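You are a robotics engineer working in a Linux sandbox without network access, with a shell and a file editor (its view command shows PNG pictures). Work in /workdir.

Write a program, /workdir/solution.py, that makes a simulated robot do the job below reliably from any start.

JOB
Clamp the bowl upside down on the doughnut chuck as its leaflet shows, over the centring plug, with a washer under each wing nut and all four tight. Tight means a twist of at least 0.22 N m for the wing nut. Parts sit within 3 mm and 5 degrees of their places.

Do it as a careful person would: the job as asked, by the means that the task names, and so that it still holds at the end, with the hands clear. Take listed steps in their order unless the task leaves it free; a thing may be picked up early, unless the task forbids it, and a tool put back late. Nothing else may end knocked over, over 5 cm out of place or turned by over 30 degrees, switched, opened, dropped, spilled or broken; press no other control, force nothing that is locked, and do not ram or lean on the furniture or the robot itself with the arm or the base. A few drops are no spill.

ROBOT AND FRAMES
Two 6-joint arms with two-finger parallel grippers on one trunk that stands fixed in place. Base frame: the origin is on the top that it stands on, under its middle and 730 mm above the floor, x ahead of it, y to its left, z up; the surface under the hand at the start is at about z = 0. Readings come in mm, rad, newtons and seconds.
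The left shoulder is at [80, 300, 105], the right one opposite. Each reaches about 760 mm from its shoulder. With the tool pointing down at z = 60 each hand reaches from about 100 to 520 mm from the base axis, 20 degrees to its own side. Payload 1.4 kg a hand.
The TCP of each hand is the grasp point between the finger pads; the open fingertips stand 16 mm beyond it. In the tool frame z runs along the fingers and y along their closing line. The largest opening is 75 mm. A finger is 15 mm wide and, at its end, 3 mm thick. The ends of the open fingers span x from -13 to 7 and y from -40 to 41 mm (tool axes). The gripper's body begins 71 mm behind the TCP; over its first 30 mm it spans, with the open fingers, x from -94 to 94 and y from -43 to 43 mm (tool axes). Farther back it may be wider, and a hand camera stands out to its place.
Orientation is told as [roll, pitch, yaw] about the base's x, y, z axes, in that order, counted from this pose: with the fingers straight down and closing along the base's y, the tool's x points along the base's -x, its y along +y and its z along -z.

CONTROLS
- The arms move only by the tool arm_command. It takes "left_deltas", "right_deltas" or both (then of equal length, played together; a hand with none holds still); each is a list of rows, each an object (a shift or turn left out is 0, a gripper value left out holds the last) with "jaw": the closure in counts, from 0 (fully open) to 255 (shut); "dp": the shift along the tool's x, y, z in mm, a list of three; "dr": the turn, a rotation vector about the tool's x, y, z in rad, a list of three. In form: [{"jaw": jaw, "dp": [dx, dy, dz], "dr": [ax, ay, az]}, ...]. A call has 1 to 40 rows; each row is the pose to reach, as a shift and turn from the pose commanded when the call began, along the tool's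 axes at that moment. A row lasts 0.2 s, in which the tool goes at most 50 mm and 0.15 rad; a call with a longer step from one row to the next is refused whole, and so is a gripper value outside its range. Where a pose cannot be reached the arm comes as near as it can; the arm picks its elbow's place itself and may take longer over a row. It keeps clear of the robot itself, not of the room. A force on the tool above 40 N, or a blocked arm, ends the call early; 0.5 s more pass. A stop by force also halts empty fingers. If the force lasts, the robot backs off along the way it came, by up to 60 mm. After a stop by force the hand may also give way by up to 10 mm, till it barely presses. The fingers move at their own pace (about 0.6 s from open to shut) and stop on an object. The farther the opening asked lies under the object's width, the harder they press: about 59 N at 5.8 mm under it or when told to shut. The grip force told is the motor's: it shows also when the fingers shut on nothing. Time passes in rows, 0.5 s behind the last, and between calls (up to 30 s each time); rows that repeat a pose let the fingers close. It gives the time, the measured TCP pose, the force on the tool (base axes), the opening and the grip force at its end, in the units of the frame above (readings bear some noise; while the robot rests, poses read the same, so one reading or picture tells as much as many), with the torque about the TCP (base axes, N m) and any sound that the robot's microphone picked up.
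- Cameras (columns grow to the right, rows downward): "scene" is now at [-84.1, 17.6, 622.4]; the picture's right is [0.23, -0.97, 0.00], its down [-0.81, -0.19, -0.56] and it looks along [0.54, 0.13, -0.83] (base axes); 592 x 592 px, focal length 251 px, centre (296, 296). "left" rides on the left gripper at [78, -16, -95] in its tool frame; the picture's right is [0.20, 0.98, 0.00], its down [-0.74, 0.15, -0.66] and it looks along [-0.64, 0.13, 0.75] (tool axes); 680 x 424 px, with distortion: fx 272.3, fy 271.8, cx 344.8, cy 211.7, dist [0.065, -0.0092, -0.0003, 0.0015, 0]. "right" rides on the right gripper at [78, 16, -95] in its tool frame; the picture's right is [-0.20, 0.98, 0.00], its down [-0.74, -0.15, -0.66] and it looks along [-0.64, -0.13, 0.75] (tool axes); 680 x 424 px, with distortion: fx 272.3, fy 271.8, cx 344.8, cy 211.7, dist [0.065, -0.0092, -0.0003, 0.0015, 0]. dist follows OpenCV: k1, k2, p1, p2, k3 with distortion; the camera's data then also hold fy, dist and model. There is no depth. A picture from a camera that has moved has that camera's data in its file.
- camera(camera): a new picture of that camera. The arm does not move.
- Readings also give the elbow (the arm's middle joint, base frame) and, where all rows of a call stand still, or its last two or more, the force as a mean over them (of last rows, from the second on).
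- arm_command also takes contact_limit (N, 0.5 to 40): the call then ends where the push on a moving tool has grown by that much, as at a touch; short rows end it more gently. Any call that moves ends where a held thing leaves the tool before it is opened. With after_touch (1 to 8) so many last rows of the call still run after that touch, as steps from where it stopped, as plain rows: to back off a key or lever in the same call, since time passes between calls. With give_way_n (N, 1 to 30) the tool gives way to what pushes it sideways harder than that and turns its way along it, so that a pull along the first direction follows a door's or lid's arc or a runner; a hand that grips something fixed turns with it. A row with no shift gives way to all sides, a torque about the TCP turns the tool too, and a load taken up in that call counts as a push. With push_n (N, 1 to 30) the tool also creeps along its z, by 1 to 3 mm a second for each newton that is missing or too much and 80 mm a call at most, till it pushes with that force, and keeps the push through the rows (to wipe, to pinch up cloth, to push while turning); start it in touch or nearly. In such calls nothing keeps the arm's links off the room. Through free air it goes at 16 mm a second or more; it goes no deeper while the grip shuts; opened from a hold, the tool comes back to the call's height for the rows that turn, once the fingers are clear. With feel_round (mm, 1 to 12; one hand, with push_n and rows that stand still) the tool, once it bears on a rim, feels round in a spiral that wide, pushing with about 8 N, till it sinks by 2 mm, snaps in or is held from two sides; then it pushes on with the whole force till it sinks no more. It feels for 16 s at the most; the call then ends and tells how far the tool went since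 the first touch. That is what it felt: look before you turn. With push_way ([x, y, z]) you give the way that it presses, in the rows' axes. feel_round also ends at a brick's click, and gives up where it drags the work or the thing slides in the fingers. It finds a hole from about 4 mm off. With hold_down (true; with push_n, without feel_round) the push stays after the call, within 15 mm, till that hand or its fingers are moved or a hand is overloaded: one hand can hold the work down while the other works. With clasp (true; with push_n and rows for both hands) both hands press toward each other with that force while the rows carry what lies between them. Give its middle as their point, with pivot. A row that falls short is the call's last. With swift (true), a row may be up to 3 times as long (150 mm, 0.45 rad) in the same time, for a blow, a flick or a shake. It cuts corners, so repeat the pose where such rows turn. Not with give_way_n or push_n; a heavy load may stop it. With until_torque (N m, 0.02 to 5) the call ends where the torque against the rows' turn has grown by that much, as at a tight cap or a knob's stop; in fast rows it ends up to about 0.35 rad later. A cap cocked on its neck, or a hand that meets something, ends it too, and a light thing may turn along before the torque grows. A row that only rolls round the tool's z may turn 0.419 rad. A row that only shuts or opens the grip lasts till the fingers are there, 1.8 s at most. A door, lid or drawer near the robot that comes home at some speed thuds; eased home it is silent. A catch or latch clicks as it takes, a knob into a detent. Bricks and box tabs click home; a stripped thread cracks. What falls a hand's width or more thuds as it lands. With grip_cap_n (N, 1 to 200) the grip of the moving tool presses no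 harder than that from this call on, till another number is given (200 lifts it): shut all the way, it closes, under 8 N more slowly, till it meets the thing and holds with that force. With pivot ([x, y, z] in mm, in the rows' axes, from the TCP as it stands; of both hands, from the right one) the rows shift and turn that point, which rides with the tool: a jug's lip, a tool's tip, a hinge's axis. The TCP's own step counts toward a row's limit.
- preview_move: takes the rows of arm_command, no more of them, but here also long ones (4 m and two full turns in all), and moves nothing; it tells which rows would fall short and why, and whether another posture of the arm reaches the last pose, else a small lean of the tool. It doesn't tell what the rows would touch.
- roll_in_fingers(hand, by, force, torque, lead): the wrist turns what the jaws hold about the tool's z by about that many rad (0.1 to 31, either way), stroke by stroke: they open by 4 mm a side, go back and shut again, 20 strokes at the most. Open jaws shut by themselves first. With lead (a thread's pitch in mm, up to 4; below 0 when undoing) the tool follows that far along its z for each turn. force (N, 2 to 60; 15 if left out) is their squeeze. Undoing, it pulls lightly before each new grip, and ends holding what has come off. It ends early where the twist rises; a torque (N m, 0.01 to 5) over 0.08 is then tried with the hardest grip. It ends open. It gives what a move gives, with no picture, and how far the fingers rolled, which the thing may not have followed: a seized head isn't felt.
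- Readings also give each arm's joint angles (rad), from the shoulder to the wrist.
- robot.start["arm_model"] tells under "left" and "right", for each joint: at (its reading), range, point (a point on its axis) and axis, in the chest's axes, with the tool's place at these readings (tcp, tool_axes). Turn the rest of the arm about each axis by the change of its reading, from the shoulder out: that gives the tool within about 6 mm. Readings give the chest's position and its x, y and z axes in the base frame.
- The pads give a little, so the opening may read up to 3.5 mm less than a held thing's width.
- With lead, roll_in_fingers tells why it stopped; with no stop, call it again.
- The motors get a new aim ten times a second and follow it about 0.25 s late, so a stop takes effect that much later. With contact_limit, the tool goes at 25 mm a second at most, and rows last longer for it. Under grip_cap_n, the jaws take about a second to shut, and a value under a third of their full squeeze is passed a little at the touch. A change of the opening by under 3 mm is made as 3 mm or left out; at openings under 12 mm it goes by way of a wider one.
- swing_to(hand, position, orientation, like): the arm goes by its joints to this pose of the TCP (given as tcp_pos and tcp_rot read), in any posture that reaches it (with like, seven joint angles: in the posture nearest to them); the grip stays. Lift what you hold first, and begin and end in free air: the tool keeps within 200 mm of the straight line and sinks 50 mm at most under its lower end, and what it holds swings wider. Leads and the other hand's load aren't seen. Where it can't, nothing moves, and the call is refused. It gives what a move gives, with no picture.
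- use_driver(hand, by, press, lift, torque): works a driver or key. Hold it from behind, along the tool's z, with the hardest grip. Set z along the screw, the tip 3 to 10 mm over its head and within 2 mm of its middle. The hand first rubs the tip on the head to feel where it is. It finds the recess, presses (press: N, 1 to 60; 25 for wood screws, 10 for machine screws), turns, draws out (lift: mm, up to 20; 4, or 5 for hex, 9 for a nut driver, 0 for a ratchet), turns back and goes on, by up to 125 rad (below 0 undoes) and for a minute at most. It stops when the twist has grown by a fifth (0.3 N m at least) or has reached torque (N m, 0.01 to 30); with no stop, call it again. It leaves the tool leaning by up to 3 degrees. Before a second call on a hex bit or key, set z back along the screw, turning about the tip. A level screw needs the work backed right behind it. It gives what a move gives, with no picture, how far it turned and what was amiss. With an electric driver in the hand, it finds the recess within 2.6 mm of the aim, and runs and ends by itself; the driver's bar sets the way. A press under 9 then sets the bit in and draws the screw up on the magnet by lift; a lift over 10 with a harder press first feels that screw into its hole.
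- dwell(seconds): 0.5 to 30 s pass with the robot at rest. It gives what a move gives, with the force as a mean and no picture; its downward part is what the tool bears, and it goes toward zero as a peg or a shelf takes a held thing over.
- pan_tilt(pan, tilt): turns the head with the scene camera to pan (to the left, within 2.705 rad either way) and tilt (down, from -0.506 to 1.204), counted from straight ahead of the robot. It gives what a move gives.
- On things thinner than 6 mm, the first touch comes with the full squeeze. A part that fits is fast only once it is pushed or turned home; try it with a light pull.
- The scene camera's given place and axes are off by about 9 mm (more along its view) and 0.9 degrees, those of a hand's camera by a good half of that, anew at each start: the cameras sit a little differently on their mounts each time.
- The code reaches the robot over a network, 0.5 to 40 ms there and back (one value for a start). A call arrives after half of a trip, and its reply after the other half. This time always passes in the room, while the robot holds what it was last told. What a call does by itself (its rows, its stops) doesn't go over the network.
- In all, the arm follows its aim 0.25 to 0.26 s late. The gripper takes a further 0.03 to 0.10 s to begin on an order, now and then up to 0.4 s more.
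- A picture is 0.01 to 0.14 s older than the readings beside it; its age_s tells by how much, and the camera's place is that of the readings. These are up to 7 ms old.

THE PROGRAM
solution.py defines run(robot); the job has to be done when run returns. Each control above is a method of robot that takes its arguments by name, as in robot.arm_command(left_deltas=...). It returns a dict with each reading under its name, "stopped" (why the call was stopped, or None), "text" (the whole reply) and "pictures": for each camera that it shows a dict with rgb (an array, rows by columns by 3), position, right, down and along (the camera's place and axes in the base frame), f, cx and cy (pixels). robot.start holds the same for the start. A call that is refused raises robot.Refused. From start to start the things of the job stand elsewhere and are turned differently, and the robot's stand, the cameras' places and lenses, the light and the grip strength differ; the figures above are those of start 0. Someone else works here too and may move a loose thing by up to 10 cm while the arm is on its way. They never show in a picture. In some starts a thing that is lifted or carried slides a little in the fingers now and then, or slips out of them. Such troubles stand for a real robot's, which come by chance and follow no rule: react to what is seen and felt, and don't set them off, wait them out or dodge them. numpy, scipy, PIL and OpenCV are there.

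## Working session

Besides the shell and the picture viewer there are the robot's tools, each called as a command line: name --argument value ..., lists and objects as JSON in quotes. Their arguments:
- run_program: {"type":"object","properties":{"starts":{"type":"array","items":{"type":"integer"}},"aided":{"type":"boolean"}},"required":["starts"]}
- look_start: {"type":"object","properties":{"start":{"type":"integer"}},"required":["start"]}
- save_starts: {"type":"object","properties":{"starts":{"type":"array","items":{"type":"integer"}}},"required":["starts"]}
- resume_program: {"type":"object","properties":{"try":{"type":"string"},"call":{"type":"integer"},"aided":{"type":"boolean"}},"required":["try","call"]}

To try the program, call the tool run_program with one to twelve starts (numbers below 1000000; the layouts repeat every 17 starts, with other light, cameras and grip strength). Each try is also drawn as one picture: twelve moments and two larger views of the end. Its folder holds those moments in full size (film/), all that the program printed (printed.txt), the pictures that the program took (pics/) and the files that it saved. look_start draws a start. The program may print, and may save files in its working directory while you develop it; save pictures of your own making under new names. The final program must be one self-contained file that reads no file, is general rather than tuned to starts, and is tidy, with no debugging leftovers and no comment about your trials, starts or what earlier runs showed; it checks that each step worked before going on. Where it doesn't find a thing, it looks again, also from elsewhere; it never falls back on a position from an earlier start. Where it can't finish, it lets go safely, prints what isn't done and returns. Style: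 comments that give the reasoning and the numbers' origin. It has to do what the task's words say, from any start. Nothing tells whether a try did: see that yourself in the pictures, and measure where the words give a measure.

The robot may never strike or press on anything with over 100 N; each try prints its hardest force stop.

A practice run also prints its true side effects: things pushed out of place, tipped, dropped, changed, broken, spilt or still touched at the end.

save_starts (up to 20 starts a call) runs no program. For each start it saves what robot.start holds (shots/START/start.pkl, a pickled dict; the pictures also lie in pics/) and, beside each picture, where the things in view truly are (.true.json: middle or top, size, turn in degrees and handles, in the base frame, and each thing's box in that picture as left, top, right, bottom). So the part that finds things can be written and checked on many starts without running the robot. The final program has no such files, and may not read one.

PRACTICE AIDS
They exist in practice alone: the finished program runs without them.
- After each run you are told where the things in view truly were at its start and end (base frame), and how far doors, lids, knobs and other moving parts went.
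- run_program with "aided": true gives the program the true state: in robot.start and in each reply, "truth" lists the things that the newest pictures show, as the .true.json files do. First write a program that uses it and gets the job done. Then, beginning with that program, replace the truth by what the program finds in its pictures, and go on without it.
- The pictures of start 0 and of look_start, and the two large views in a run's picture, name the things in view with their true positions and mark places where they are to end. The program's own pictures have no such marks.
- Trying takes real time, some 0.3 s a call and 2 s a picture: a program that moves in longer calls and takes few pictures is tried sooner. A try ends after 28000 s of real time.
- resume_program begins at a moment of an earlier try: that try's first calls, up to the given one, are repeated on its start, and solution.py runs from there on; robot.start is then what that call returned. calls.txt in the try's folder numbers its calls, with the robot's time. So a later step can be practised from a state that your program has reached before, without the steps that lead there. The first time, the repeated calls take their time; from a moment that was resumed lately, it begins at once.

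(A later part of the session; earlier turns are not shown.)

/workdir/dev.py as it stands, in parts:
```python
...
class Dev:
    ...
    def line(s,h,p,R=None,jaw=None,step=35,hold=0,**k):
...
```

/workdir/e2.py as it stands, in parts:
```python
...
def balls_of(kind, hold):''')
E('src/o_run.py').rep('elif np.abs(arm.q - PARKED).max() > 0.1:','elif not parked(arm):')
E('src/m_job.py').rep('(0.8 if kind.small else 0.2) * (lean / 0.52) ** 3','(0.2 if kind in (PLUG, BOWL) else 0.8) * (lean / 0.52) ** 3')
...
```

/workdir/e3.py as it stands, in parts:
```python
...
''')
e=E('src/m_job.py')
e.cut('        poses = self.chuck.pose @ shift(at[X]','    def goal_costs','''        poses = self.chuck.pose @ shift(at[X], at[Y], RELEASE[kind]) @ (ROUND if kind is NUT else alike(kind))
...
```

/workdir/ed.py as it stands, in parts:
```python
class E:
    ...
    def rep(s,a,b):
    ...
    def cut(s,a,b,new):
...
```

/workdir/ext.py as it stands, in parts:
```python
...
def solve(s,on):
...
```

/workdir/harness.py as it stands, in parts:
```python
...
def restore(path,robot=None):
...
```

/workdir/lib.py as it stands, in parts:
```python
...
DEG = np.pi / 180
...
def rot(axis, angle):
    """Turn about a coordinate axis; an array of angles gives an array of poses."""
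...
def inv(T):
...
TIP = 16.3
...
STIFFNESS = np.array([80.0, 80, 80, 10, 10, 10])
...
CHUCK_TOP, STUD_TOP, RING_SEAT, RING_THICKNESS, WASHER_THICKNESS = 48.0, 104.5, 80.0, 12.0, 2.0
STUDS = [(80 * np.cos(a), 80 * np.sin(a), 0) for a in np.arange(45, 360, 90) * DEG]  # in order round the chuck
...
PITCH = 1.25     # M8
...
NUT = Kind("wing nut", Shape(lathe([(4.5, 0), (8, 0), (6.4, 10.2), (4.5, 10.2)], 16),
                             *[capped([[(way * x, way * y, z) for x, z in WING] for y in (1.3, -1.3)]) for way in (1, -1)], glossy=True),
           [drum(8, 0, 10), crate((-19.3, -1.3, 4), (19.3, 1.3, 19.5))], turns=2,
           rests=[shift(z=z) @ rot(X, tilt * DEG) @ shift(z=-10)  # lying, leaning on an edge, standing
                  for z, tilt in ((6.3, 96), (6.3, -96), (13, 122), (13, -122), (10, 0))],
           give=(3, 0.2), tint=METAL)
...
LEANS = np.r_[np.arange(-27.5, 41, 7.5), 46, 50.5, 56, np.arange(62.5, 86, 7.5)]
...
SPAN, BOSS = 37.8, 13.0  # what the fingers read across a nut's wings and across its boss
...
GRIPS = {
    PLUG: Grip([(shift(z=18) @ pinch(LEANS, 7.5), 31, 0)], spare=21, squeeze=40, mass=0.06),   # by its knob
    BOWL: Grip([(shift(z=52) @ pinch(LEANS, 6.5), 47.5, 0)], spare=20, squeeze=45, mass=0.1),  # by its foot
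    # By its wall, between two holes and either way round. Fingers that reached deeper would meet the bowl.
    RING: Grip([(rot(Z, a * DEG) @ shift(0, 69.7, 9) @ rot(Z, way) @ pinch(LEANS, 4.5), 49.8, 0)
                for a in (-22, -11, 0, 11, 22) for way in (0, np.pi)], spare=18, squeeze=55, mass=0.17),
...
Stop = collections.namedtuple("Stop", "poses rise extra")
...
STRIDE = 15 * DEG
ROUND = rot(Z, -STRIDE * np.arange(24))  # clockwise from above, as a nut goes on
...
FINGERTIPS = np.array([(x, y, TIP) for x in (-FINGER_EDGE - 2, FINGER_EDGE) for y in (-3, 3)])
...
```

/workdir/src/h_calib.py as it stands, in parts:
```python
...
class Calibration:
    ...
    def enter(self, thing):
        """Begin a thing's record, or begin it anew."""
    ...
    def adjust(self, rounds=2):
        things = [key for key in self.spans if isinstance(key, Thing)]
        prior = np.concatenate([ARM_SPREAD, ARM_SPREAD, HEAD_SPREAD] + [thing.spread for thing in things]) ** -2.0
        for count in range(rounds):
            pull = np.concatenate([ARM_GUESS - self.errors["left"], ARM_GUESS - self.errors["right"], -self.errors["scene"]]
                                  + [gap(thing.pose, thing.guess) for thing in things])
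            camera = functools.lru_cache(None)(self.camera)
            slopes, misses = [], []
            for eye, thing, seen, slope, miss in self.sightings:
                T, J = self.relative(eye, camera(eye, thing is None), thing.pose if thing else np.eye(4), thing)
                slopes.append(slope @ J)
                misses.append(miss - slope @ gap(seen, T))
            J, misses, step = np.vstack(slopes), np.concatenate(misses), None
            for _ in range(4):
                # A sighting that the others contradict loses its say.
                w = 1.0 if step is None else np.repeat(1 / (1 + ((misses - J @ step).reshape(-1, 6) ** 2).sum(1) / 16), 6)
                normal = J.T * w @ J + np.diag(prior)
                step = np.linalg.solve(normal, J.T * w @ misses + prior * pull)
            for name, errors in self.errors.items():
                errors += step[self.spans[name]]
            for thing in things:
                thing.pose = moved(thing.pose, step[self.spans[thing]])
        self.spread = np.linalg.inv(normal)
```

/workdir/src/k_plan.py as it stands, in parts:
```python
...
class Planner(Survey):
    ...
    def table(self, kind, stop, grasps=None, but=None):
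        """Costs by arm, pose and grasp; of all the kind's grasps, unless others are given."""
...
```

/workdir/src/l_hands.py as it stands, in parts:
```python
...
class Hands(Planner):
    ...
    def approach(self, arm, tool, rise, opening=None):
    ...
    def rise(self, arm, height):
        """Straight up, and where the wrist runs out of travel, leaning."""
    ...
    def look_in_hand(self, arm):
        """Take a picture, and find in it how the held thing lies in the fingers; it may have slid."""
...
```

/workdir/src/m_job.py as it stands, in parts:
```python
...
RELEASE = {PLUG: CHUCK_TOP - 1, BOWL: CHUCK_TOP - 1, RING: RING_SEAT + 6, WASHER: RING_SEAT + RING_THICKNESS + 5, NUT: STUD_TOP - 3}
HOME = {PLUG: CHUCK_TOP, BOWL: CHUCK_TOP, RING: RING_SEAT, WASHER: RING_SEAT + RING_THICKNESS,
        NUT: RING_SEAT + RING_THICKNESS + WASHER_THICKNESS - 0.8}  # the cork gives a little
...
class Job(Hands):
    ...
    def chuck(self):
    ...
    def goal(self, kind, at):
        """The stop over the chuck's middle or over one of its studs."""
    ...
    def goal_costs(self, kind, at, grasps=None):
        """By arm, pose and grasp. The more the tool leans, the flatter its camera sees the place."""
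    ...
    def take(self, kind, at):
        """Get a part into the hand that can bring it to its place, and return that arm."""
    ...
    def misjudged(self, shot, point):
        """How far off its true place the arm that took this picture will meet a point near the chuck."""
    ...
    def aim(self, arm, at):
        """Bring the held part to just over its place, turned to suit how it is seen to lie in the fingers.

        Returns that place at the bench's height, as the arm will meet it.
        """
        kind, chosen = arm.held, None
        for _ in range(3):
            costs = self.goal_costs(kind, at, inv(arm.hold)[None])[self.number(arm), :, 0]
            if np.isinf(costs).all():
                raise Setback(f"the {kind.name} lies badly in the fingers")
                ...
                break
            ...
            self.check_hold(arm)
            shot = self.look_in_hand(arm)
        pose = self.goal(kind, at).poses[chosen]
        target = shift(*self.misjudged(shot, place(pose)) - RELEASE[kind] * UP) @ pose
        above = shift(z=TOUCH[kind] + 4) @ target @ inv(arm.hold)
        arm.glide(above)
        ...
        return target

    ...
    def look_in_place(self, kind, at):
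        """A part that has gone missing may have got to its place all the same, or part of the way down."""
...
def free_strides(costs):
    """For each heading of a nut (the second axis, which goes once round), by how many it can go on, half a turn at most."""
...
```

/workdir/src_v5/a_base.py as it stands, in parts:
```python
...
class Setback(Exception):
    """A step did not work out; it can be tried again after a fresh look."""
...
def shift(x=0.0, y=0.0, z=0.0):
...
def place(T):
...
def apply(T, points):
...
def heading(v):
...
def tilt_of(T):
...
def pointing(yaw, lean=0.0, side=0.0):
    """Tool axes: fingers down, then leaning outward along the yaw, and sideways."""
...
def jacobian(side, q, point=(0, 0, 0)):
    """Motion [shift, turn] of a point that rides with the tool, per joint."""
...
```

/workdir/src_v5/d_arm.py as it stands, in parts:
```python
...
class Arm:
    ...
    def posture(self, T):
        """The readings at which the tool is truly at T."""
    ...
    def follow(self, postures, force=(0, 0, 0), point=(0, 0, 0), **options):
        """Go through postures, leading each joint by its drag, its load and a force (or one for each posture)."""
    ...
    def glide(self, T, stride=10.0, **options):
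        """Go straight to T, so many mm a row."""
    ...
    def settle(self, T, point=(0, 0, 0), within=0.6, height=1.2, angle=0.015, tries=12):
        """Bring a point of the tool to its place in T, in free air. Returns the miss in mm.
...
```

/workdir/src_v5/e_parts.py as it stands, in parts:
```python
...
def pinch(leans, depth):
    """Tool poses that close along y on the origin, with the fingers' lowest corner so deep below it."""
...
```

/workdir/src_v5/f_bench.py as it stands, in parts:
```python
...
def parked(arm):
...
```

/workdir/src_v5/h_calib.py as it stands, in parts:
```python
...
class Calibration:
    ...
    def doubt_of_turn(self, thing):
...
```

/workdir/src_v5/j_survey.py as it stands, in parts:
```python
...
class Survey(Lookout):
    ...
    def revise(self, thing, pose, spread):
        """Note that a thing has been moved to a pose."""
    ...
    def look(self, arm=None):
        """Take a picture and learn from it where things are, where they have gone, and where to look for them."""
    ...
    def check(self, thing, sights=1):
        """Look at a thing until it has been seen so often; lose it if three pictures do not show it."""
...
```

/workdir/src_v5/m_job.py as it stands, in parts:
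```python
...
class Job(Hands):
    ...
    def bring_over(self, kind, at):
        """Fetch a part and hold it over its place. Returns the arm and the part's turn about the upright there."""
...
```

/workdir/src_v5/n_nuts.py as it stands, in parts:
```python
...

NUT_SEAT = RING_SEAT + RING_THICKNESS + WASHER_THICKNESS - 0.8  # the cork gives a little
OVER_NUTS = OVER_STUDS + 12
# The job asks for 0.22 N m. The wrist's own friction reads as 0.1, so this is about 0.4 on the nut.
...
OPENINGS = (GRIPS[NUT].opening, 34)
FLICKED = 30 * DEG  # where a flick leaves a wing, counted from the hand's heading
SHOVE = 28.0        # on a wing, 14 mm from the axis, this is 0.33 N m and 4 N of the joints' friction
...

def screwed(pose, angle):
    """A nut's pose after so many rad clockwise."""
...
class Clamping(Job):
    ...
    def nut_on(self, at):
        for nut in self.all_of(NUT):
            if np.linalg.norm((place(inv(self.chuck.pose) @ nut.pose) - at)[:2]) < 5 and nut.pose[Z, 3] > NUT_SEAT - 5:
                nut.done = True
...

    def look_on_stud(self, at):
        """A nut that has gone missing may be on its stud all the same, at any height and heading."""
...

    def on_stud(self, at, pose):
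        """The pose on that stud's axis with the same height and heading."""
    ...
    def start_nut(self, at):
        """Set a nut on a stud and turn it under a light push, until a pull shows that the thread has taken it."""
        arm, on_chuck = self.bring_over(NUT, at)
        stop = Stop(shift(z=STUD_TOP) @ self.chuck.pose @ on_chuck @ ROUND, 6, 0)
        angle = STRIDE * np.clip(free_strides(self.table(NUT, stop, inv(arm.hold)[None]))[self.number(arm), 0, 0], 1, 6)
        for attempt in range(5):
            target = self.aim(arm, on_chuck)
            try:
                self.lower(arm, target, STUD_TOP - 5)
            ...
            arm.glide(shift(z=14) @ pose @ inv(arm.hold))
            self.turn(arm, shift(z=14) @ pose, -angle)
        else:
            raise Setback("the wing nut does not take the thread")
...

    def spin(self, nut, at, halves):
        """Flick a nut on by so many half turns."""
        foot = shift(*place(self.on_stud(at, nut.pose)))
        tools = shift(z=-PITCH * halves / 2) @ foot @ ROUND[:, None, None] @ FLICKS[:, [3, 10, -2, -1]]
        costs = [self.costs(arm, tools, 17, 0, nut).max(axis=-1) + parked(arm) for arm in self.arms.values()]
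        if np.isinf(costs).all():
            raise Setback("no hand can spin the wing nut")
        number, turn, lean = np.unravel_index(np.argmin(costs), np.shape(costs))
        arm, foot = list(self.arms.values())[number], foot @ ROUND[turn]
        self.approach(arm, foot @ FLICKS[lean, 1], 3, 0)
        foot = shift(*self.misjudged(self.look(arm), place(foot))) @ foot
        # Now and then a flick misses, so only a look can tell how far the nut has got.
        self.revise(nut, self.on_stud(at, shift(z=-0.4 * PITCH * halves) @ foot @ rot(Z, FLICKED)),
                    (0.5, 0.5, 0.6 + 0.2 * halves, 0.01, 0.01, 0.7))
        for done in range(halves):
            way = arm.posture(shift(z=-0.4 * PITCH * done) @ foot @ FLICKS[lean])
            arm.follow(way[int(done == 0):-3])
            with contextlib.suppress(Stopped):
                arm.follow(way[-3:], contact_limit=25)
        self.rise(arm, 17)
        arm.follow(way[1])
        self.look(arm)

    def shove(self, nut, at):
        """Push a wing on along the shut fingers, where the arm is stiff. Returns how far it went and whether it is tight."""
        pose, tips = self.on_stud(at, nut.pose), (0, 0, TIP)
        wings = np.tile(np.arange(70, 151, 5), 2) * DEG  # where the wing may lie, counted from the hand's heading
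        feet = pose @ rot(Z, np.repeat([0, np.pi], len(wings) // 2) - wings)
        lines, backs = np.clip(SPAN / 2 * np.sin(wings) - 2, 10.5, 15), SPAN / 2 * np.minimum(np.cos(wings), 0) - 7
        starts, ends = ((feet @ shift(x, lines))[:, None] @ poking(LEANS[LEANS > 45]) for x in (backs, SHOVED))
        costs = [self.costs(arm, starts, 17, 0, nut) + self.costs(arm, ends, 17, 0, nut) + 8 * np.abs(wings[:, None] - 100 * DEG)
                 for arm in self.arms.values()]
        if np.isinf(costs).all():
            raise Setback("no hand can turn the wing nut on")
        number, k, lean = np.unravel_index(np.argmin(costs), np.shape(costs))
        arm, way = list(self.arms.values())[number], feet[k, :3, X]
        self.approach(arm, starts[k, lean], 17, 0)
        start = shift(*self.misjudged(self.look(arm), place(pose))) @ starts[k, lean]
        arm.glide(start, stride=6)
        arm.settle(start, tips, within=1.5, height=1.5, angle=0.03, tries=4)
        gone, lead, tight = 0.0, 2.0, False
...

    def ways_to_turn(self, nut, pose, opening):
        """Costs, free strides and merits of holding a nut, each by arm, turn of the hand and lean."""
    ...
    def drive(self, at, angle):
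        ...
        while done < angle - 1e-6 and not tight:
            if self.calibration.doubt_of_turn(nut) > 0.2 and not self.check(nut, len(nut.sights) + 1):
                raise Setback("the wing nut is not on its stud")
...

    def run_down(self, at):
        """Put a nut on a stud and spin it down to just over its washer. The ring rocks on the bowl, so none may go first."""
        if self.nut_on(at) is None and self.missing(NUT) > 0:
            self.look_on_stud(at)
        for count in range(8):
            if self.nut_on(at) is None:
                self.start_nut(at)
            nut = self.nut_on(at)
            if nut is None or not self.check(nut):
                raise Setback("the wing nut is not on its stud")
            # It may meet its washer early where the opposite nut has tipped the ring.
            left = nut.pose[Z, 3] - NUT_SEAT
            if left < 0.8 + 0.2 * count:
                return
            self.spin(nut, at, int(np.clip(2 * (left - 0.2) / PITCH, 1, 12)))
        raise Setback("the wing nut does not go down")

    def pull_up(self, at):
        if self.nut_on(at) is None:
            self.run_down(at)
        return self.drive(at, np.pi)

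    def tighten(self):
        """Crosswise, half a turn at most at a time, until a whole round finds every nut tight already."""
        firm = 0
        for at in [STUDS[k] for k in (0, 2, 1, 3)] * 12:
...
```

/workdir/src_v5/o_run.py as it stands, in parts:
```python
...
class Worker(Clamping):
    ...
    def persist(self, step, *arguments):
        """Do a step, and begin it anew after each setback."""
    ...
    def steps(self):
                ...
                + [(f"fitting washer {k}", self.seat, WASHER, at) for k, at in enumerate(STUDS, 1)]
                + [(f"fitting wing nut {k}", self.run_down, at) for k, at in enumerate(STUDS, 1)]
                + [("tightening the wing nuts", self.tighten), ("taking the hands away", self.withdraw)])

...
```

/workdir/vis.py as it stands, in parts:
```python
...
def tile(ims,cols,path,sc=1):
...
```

```bash
cd /workdir && python3 - <<'EOF'
from ed import E
m=E('src/m_job.py')
m.rep("        for _ in range(3):\n            costs = self.goal_costs","        for _ in range(4):\n            costs = self.goal_costs")
m.rep("""            shot = self.look_in_hand(arm)
        pose = self.goal""","""            shot = self.look_in_hand(arm)
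        else:
            raise Setback(f"the {kind.name} keeps sliding in the fingers")
        pose = self.goal""")
n=E('src/n_nuts.py')
n.rep("NUT_SEAT = RING_SEAT + RING_THICKNESS + WASHER_THICKNESS - 0.8  # the cork gives a little\n","")
n.cut("FLICKED = ","def screwed",'''FLICKED = 20 * DEG  # where a flick leaves a wing, counted from the hand's heading
SHOVE = 30.0        # less a seventh for the joints' friction, and on a wing 12 mm from the axis, this is 0.31 N m
SHOVED = 8.0        # how far past the axis a shove goes; beyond that the fingers slide off the wing

# A push on the wings with the shut fingertips: the tool's poses over the nut's foot, with the hand heading along x,
# the force by which each is led, and the poses between which it stays, whether it meets a wing or not.
Flick = collections.namedtuple("Flick", "poses forces bounds")


def steep_flick(lean):
    """It pushes a nut on by half a turn, first across its near side, then along its left.

    The wing slips off after about 16 mm, but its 0.05 N m bend the soft arm by 25 mm or more, less so along
    the fingers, and each push goes on beyond that.
    """
    across, along = 43 + 14 * np.sin(lean * DEG) ** 2, 19 + 24 * np.cos(lean * DEG)
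    way = [(8, 12, 17), (-10, -21, 17), (-10, -21, 4), (-10, -21, 0), *np.linspace((-10, -21, 0), (-10, across - 20, 0), 5),
           (-7, across - 9, 0), (-2, across, 0), (-2, across, 0), (-20, 30, 0), (-21, 16, 0), (-19, 16, 0),
           (-8, 16, 0), (8, 16, 0), (along, 7, 4)]
    poses = shift(*np.transpose(way)) @ shift(-13 * np.cos(lean * DEG), 0, 9) @ pinch(lean, 0)
    return Flick(poses, np.zeros((len(way), 3)), poses[[3, 10, -5, -2, -1]])


def poking(lean, roll):
    """The tool's pose when the shut fingers' end, so far as it lies at a wing's height, has its right front at the origin.

    Rolled about the fingers, a hand that leans far has its camera beside it, clear of the ring.
    """
    T = pointing(0, lean * DEG) @ rot(Z, roll * DEG)
    end = apply(T, np.linspace(FINGERTIPS[:2], FINGERTIPS[2:], 13).reshape(-1, 3))
    end = end[end[:, Z] < end[:, Z].min() + 10.6]
    return shift(-end[:, X].max(), -end[:, Y].min(), 9 - end[:, Z].min()) @ T


def flat_flick(lean, roll):
    """The same for a far stud. The fingers slide off the wing halfway along, so a third push draws it round the far side.

    The rows hold x, y, z and the force along x and y. A force lifts fingers that meet nothing, so it sets in late.
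    """
    way = np.array([(12, -3, 12, 0, 0), (6, -7, 19, 0, 0), (-10, -32, 17, 0, 0), (-10, -32, 4, 0, 0), (-10, -32, 0, 0, 0),
                    (-10, -19, 0, 0, 1), (-10, -13, 0, 0, 3), (-10, -5, 0, 0, 4.5), (-10, 3, 0, 0, 5), (-8, 5, 0, 0, 5), (-8, 5, 0, 0, 5),
                    (-20, 23, 0, 0, 0), (-22, 6, 0, 0, 0), (-20, 6, 0, 0, 0), (-15, 9, 0, 0, 0), (-8, 9, 0, 0, 0), (-3, 9, 0, 0, 0),
                    (2, 9, 0, 1.5, 0), (7, 9, 0, 2.5, -0.5), (11, 8, 0, 3, -1), (13, 7, 0, 3, -1.5), (13, 7, 0, 3, -1.5),
                    (8, 8, 14, 0, 0), (-6, 10, 14, 0, 0), (-8, 10, 2, 0, 0), (-4, 10, 0, 0, 0), (5, 10, 0, 0, 0), (10, 9, 0, 0.5, -0.5),
                    (13, 6, 0, 1, -2), (15, 2, 0, 1, -4), (16, -5, 0, 0.5, -4.5), (16, -5, 0, 0.5, -4.5)])
    bounds = [(-10, -32, 0), (-10, 40, 0), (-22, 6, 0), (16, 2, 0), (10, -32, 5)]
    return Flick(shift(*way[:, :3].T) @ poking(lean, roll), np.pad(way[:, 3:], [(0, 0), (0, 1)]),
                 shift(*np.transpose(bounds)) @ poking(lean, roll))


FLAT_POKES = list(itertools.product(range(46, 71, 4), (-60, 60, 75)))
FLICKS = [steep_flick(lean) for lean in LEANS if 10 < lean < 45] + [flat_flick(*poke) for poke in FLAT_POKES]
POKES = np.array([poking(*poke) for poke in FLAT_POKES + [(lean, 0) for lean in LEANS if lean > 45]])


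''')
n.rep("nut.pose[Z, 3] > NUT_SEAT - 5","nut.pose[Z, 3] > HOME[NUT] - 5")
n.cut("    def look_on_stud","    def on_stud","")
n.rep('''        arm, on_chuck = self.bring_over(NUT, at)
        stop = Stop(shift(z=STUD_TOP) @ self.chuck.pose @ on_chuck @ ROUND, 6, 0)
        angle = STRIDE * np.clip(free_strides(self.table(NUT, stop, inv(arm.hold)[None]))[self.number(arm), 0, 0], 1, 6)
        for attempt in range(5):
            target = self.aim(arm, on_chuck)
''','''        arm = self.take(NUT, at)
        for attempt in range(5):
            target = self.aim(arm, at)
            costs = self.table(NUT, Stop(shift(z=RELEASE[NUT]) @ target @ FINELY_ROUND, 6, 0), inv(arm.hold)[None])
            angle = STRIDE * np.clip(free_strides(costs)[self.number(arm), 1, 0] / 3, 1.5, 6)
''').rep("""            self.turn(arm, shift(z=14) @ pose, -angle)
""","")
n.cut("    def spin(self","    def ways_to_turn",'''    def spin(self, nut, at, halves):
        """Flick a nut on by so many half turns."""
        foot, headings = shift(*place(self.on_stud(at, nut.pose))), FINELY_ROUND[::2]
        tools = shift(z=-PITCH * halves / 2) @ foot @ headings[:, None, None] @ np.array([flick.bounds for flick in FLICKS])
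        costs = [self.costs(arm, tools, 17, 0, nut).max(axis=-1) + parked(arm) for arm in self.arms.values()]
        if np.isinf(costs).all():
            raise Setback("no hand can spin the wing nut")
        number, turn, k = np.unravel_index(np.argmin(costs), np.shape(costs))
        arm, foot, flick = list(self.arms.values())[number], foot @ headings[turn], FLICKS[k]
        self.approach(arm, foot @ flick.bounds[0], 20, 0)
        foot = shift(*self.misjudged(self.look(arm), place(foot))) @ foot
        # One flick in five misses, and at times all do, so only a look can tell how far the nut has got.
        doubt = np.hypot(self.calibration.doubt(nut, Z), 0.3 + 0.25 * halves)
        self.revise(nut, self.on_stud(at, shift(z=-0.4 * PITCH * halves) @ foot @ rot(Z, FLICKED)), (0.5, 0.5, doubt, 0.01, 0.01, 0.7))
        forces = flick.forces @ foot[:3, :3].T
        for done in range(halves):
            way = arm.posture(shift(z=-0.4 * PITCH * done) @ foot @ flick.poses)
            arm.follow(way[:-3], force=forces[:-3], point=(0, 0, TIP))
            with contextlib.suppress(Stopped):
                arm.follow(way[-3:], force=forces[-3:], point=(0, 0, TIP), contact_limit=25)
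        arm.follow(way[0])
        self.approach(arm, foot @ flick.bounds[0], 20)
        self.look(arm)

    def way_to_shove(self, nut, pose):
        """The arm, its tool's first pose, the nut's foot as the hand heads, the wing's angle there, and the force per newton ahead.

        The arm bears a hard push only in the one direction in which it is stiff, so that has to be nearly square to the wing.
        """
        wings = np.tile(np.arange(70, 151, 5), 2) * DEG
        feet = pose @ rot(Z, np.repeat([0, np.pi], len(wings) // 2) - wings)
        lines, backs = np.maximum(SPAN / 2 * np.sin(wings) - 5, 7), SPAN / 2 * np.minimum(np.cos(wings), 0) - 7
        starts, ends = ((feet @ shift(x, lines))[:, None] @ POKES for x in (backs, SHOVED))
        options = []
        for arm in self.arms.values():
            costs = self.costs(arm, starts, 17, 0, nut) + self.costs(arm, ends, 17, 0, nut) + 8 * np.abs(wings[:, None] - 100 * DEG)
            for k, poke in np.argwhere(np.isfinite(costs)):
                J, way = jacobian(arm.side, arm.posture(ends[k, poke]), (0, 0, TIP))[:3], feet[k, :3, X]
                per_mm = np.linalg.solve(J / STIFFNESS @ J.T, 1e3 * way)
                force = per_mm / (per_mm @ way)
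                # A command that leads by more than 85 mm ends the call as blocked.
                if SHOVE / (per_mm @ way) < 70:
                    options.append((costs[k, poke] + 25 * np.sum((force - way) ** 2), arm, starts[k, poke], feet[k], wings[k], force))
        if not options:
            raise Setback("no hand can turn the wing nut on")
        return min(options, key=lambda option: option[0])[1:]

    def shove(self, nut, at):
        """Push a wing on along the shut fingers, harder as it resists. Returns how far it went and whether it is tight."""
        pose, tips = self.on_stud(at, nut.pose), (0, 0, TIP)
        arm, start, foot, wing, force = self.way_to_shove(nut, pose)
        way, (back, line, _) = foot[:3, X], apply(inv(foot) @ start, FINGERTIPS).T
        self.approach(arm, start, 17, 0)
        start = shift(*self.misjudged(self.look(arm), place(pose))) @ start
        arm.glide(start, stride=6)
        arm.settle(start, tips, within=1.5, height=1.5, angle=0.03, tries=4)
        gone, push, stays = 0.0, 0.0, False
        with contextlib.suppress(Stopped):
            while back.max() + gone < SHOVED and not (stays and push >= SHOVE):
                push += 5 * stays
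                arm.follow(arm.posture(shift(*(gone + 3) * way) @ start), force=push * force, point=tips)
                before, (gone, aside, _) = gone, (apply(arm.pose, [tips]) - apply(start, [tips]))[0] @ foot[:3, :3]
                stays = gone < before + 2
        arm.follow(arm.posture(shift(*(gone - 5) * way) @ start))
        self.rise(arm, 17)
        # The wrist bends by 0.1 mm a newton more than its readings tell.
        angle = max(wing - np.arctan2(line.min() + aside, back.max() + gone - 0.1 * push), 0)
        self.revise(nut, screwed(pose, angle), (0.5, 0.5, 0.5, 0.01, 0.01, 0.3))
        self.look(arm)
        return angle, stays and push >= SHOVE and line.min() + aside > 10

''')
n.rep("self.calibration.doubt_of_turn(nut) > 0.2","self.calibration.doubt(nut, ABOUT_Z) > 0.2")
n.cut("    def run_down","    def pull_up",'''    def run_down(self, at):
        """Put a nut on a stud and spin it down to just over its washer. The ring rocks on the bowl, so none may go first."""
        if self.nut_on(at) is None:
            self.look_in_place(NUT, at)
        for count in range(10):
            if self.nut_on(at) is None:
                self.start_nut(at)
            nut = self.nut_on(at)
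            # Its height hardly shows from above, so it may take looks from more sides.
            for sights in (1, 2, 3):
                if nut is None or ((sights == 1 or self.calibration.doubt(nut, Z) > 0.8) and not self.check(nut, sights)):
                    raise Setback("the wing nut is not on its stud")
            # It may meet its washer early where the opposite nut has tipped the ring.
            left = nut.pose[Z, 3] - HOME[NUT]
            if left < 0.8 + 0.2 * count:
                return
            self.spin(nut, at, int(np.clip(2 * (left - 0.2) / PITCH, 1, 12)))
        raise Setback("the wing nut does not go down")

    def fit_nuts(self):
        """The stud that is hardest to get at comes first, while no other nut stands in the hand's way."""
        for at in sorted(STUDS, key=lambda at: -self.goal_costs(NUT, at).min()):
            self.persist(self.run_down, at)

''')
E('src/o_run.py').rep('''                + [(f"fitting wing nut {k}", self.run_down, at) for k, at in enumerate(STUDS, 1)]
                + [("tightening the wing nuts", self.tighten), ("taking the hands away", self.withdraw)])''',
'''                + [("fitting the wing nuts", self.fit_nuts), ("tightening the wing nuts", self.tighten),
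                   ("taking the hands away", self.withdraw)])''')
EOF
python3 build.py; cat > t59.py <<'EOF'
from harness import *
import time
j=restore('runs/063_start49/st/0758.pkl'); C=j.chuck.pose
t=time.time(); print([j.goal_costs(NUT,at).min().round(1) for at in STUDS],time.time()-t)
for at in STUDS:
    c=j.goal_costs(NUT,at); a,p,g=np.unravel_index(c.argmin(),c.shape); print(a,p,g,'lean',round(180-tilt_of(GRIPS[NUT].grasps[g])/DEG),'turn',5*free_strides(j.table(NUT,j.goal(NUT,at)))[a,p,g])
for at in STUDS:
    if j.nut_on(at) is None: j.enter(NUT,C@shift(at[0],at[1],94)@rot(Z,.7),(1,1,1,.1,.1,.1))
for k,at in enumerate(STUDS):
    nut=j.nut_on(at); foot=shift(*place(j.on_stud(at,nut.pose))[:2],94); H=FINELY_ROUND[::2]; t=time.time()
    tools=foot@H[:,None,None]@np.array([f.bounds for f in FLICKS]); c=np.array([j.costs(a,tools,17,0,nut).max(-1) for a in j.arms.values()])
    a,h,f=np.unravel_index(c.argmin(),c.shape); print(k,'flick options',np.isfinite(c).sum(),a,-10*h%360,f<4 or FLAT_POKES[f-4],c.min().round(1),round(time.time()-t,1))
    if k>1:
      for yaw in range(0,180,15):
        pose=foot@rot(Z,yaw*DEG); nut.pose=pose; t=time.time()
        w=[j.ways_to_turn(nut,pose,o)[2].max().round(1) for o in OPENINGS]
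        try: arm,start,f,wing,force=j.way_to_shove(nut,pose); s=f'{arm.side} head {heading(f[:3,0])/DEG:.0f} lean {180-tilt_of(start)/DEG:.0f} wing {wing/DEG:.0f} F {(force@f[:3,:3]).round(2)}'
        except Setback: s=None
        print('  ',yaw,w,s,round(time.time()-t,1))
EOF
python3 t59.py
```

```text
[np.float64(7.1), np.float64(9.4), np.float64(32.7), np.float64(20.8)] 0.17434334754943848
0 32 9 lean 40 turn 80
0 36 10 lean 46 turn 60
1 24 15 lean 78 turn 35
0 41 18 lean 69 turn 35
0 flick options 238 0 340 True 1.1 0.2
1 flick options 331 1 50 (46, -60) 1.4 0.2
2 flick options 14 0 320 (58, 75) 2.5 0.1
   0 [np.float64(-inf), np.float64(-inf)] right head 50 lean 70 wing 130 F [ 1.   -0.15 -0.18] 0.1
   15 [np.float64(-inf), np.float64(-inf)] right head 50 lean 70 wing 145 F [ 1.   -0.15 -0.17] 0.1
   30 [np.float64(-15.6), np.float64(-15.7)] left head -45 lean 70 wing 75 F [ 1.    0.15 -0.2 ] 0.1
   45 [np.float64(-12.9), np.float64(-12.9)] left head -40 lean 66 wing 85 F [ 1.    0.09 -0.23] 0.1
   60 [np.float64(-8.6), np.float64(-8.7)] left head -40 lean 66 wing 100 F [ 1.    0.09 -0.23] 0.1
   75 [np.float64(-5.9), np.float64(-5.9)] left head -25 lean 58 wing 100 F [ 1.    0.1  -0.29] 0.1
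   90 [np.float64(-13.9), np.float64(-13.9)] left head -10 lean 58 wing 100 F [ 1.   -0.2  -0.33] 0.1
   105 [np.float64(-15.9), np.float64(-inf)] right head 10 lean 70 wing 95 F [ 1.    0.1  -0.23] 0.1
   120 [np.float64(-inf), np.float64(-inf)] right head 20 lean 58 wing 100 F [ 1.    0.16 -0.31] 0.1
   135 [np.float64(-22.6), np.float64(-inf)] right head 35 lean 62 wing 100 F [ 1.    0.01 -0.27] 0.1
   150 [np.float64(-19.9), np.float64(-inf)] right head 50 lean 70 wing 100 F [ 1.   -0.14 -0.18] 0.1
   165 [np.float64(-inf), np.float64(-inf)] right head 50 lean 70 wing 115 F [ 1.   -0.14 -0.18] 0.1
3 flick options 35 0 330 (50, 75) 1.7 0.1
   0 [np.float64(-9.0), np.float64(-9.0)] left head 30 lean 62 wing 150 F [ 1.   -0.47 -0.34] 0.1
   15 [np.float64(-11.0), np.float64(-inf)] left head -55 lean 70 wing 70 F [ 1.    0.36 -0.26] 0.1
   30 [np.float64(-inf), np.float64(-inf)] left head -45 lean 66 wing 75 F [ 1.    0.2  -0.22] 0.1
   45 [np.float64(-16.0), np.float64(-inf)] left head -45 lean 66 wing 90 F [ 1.    0.2  -0.22] 0.1
   60 [np.float64(-15.0), np.float64(-inf)] left head -40 lean 62 wing 100 F [ 1.    0.15 -0.26] 0.1
   75 [np.float64(-inf), np.float64(-inf)] left head -25 lean 54 wing 100 F [ 1.    0.01 -0.35] 0.1
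   90 [np.float64(-inf), np.float64(-inf)] left head -10 lean 50 wing 100 F [ 1.    0.06 -0.35] 0.2
   105 [np.float64(-inf), np.float64(-inf)] left head 5 lean 54 wing 100 F [ 1.   -0.08 -0.29] 0.2
   120 [np.float64(-9.0), np.float64(-9.0)] left head 15 lean 62 wing 105 F [ 1.   -0.17 -0.24] 0.1
   135 [np.float64(-7.0), np.float64(-7.0)] left head 15 lean 62 wing 120 F [ 1.   -0.18 -0.21] 0.1
   150 [np.float64(-2.0), np.float64(-2.0)] left head 15 lean 62 wing 135 F [ 1.   -0.18 -0.21] 0.1
   165 [np.float64(-1.0), np.float64(-1.0)] left head 15 lean 62 wing 150 F [ 1.   -0.18 -0.21] 0.1
```

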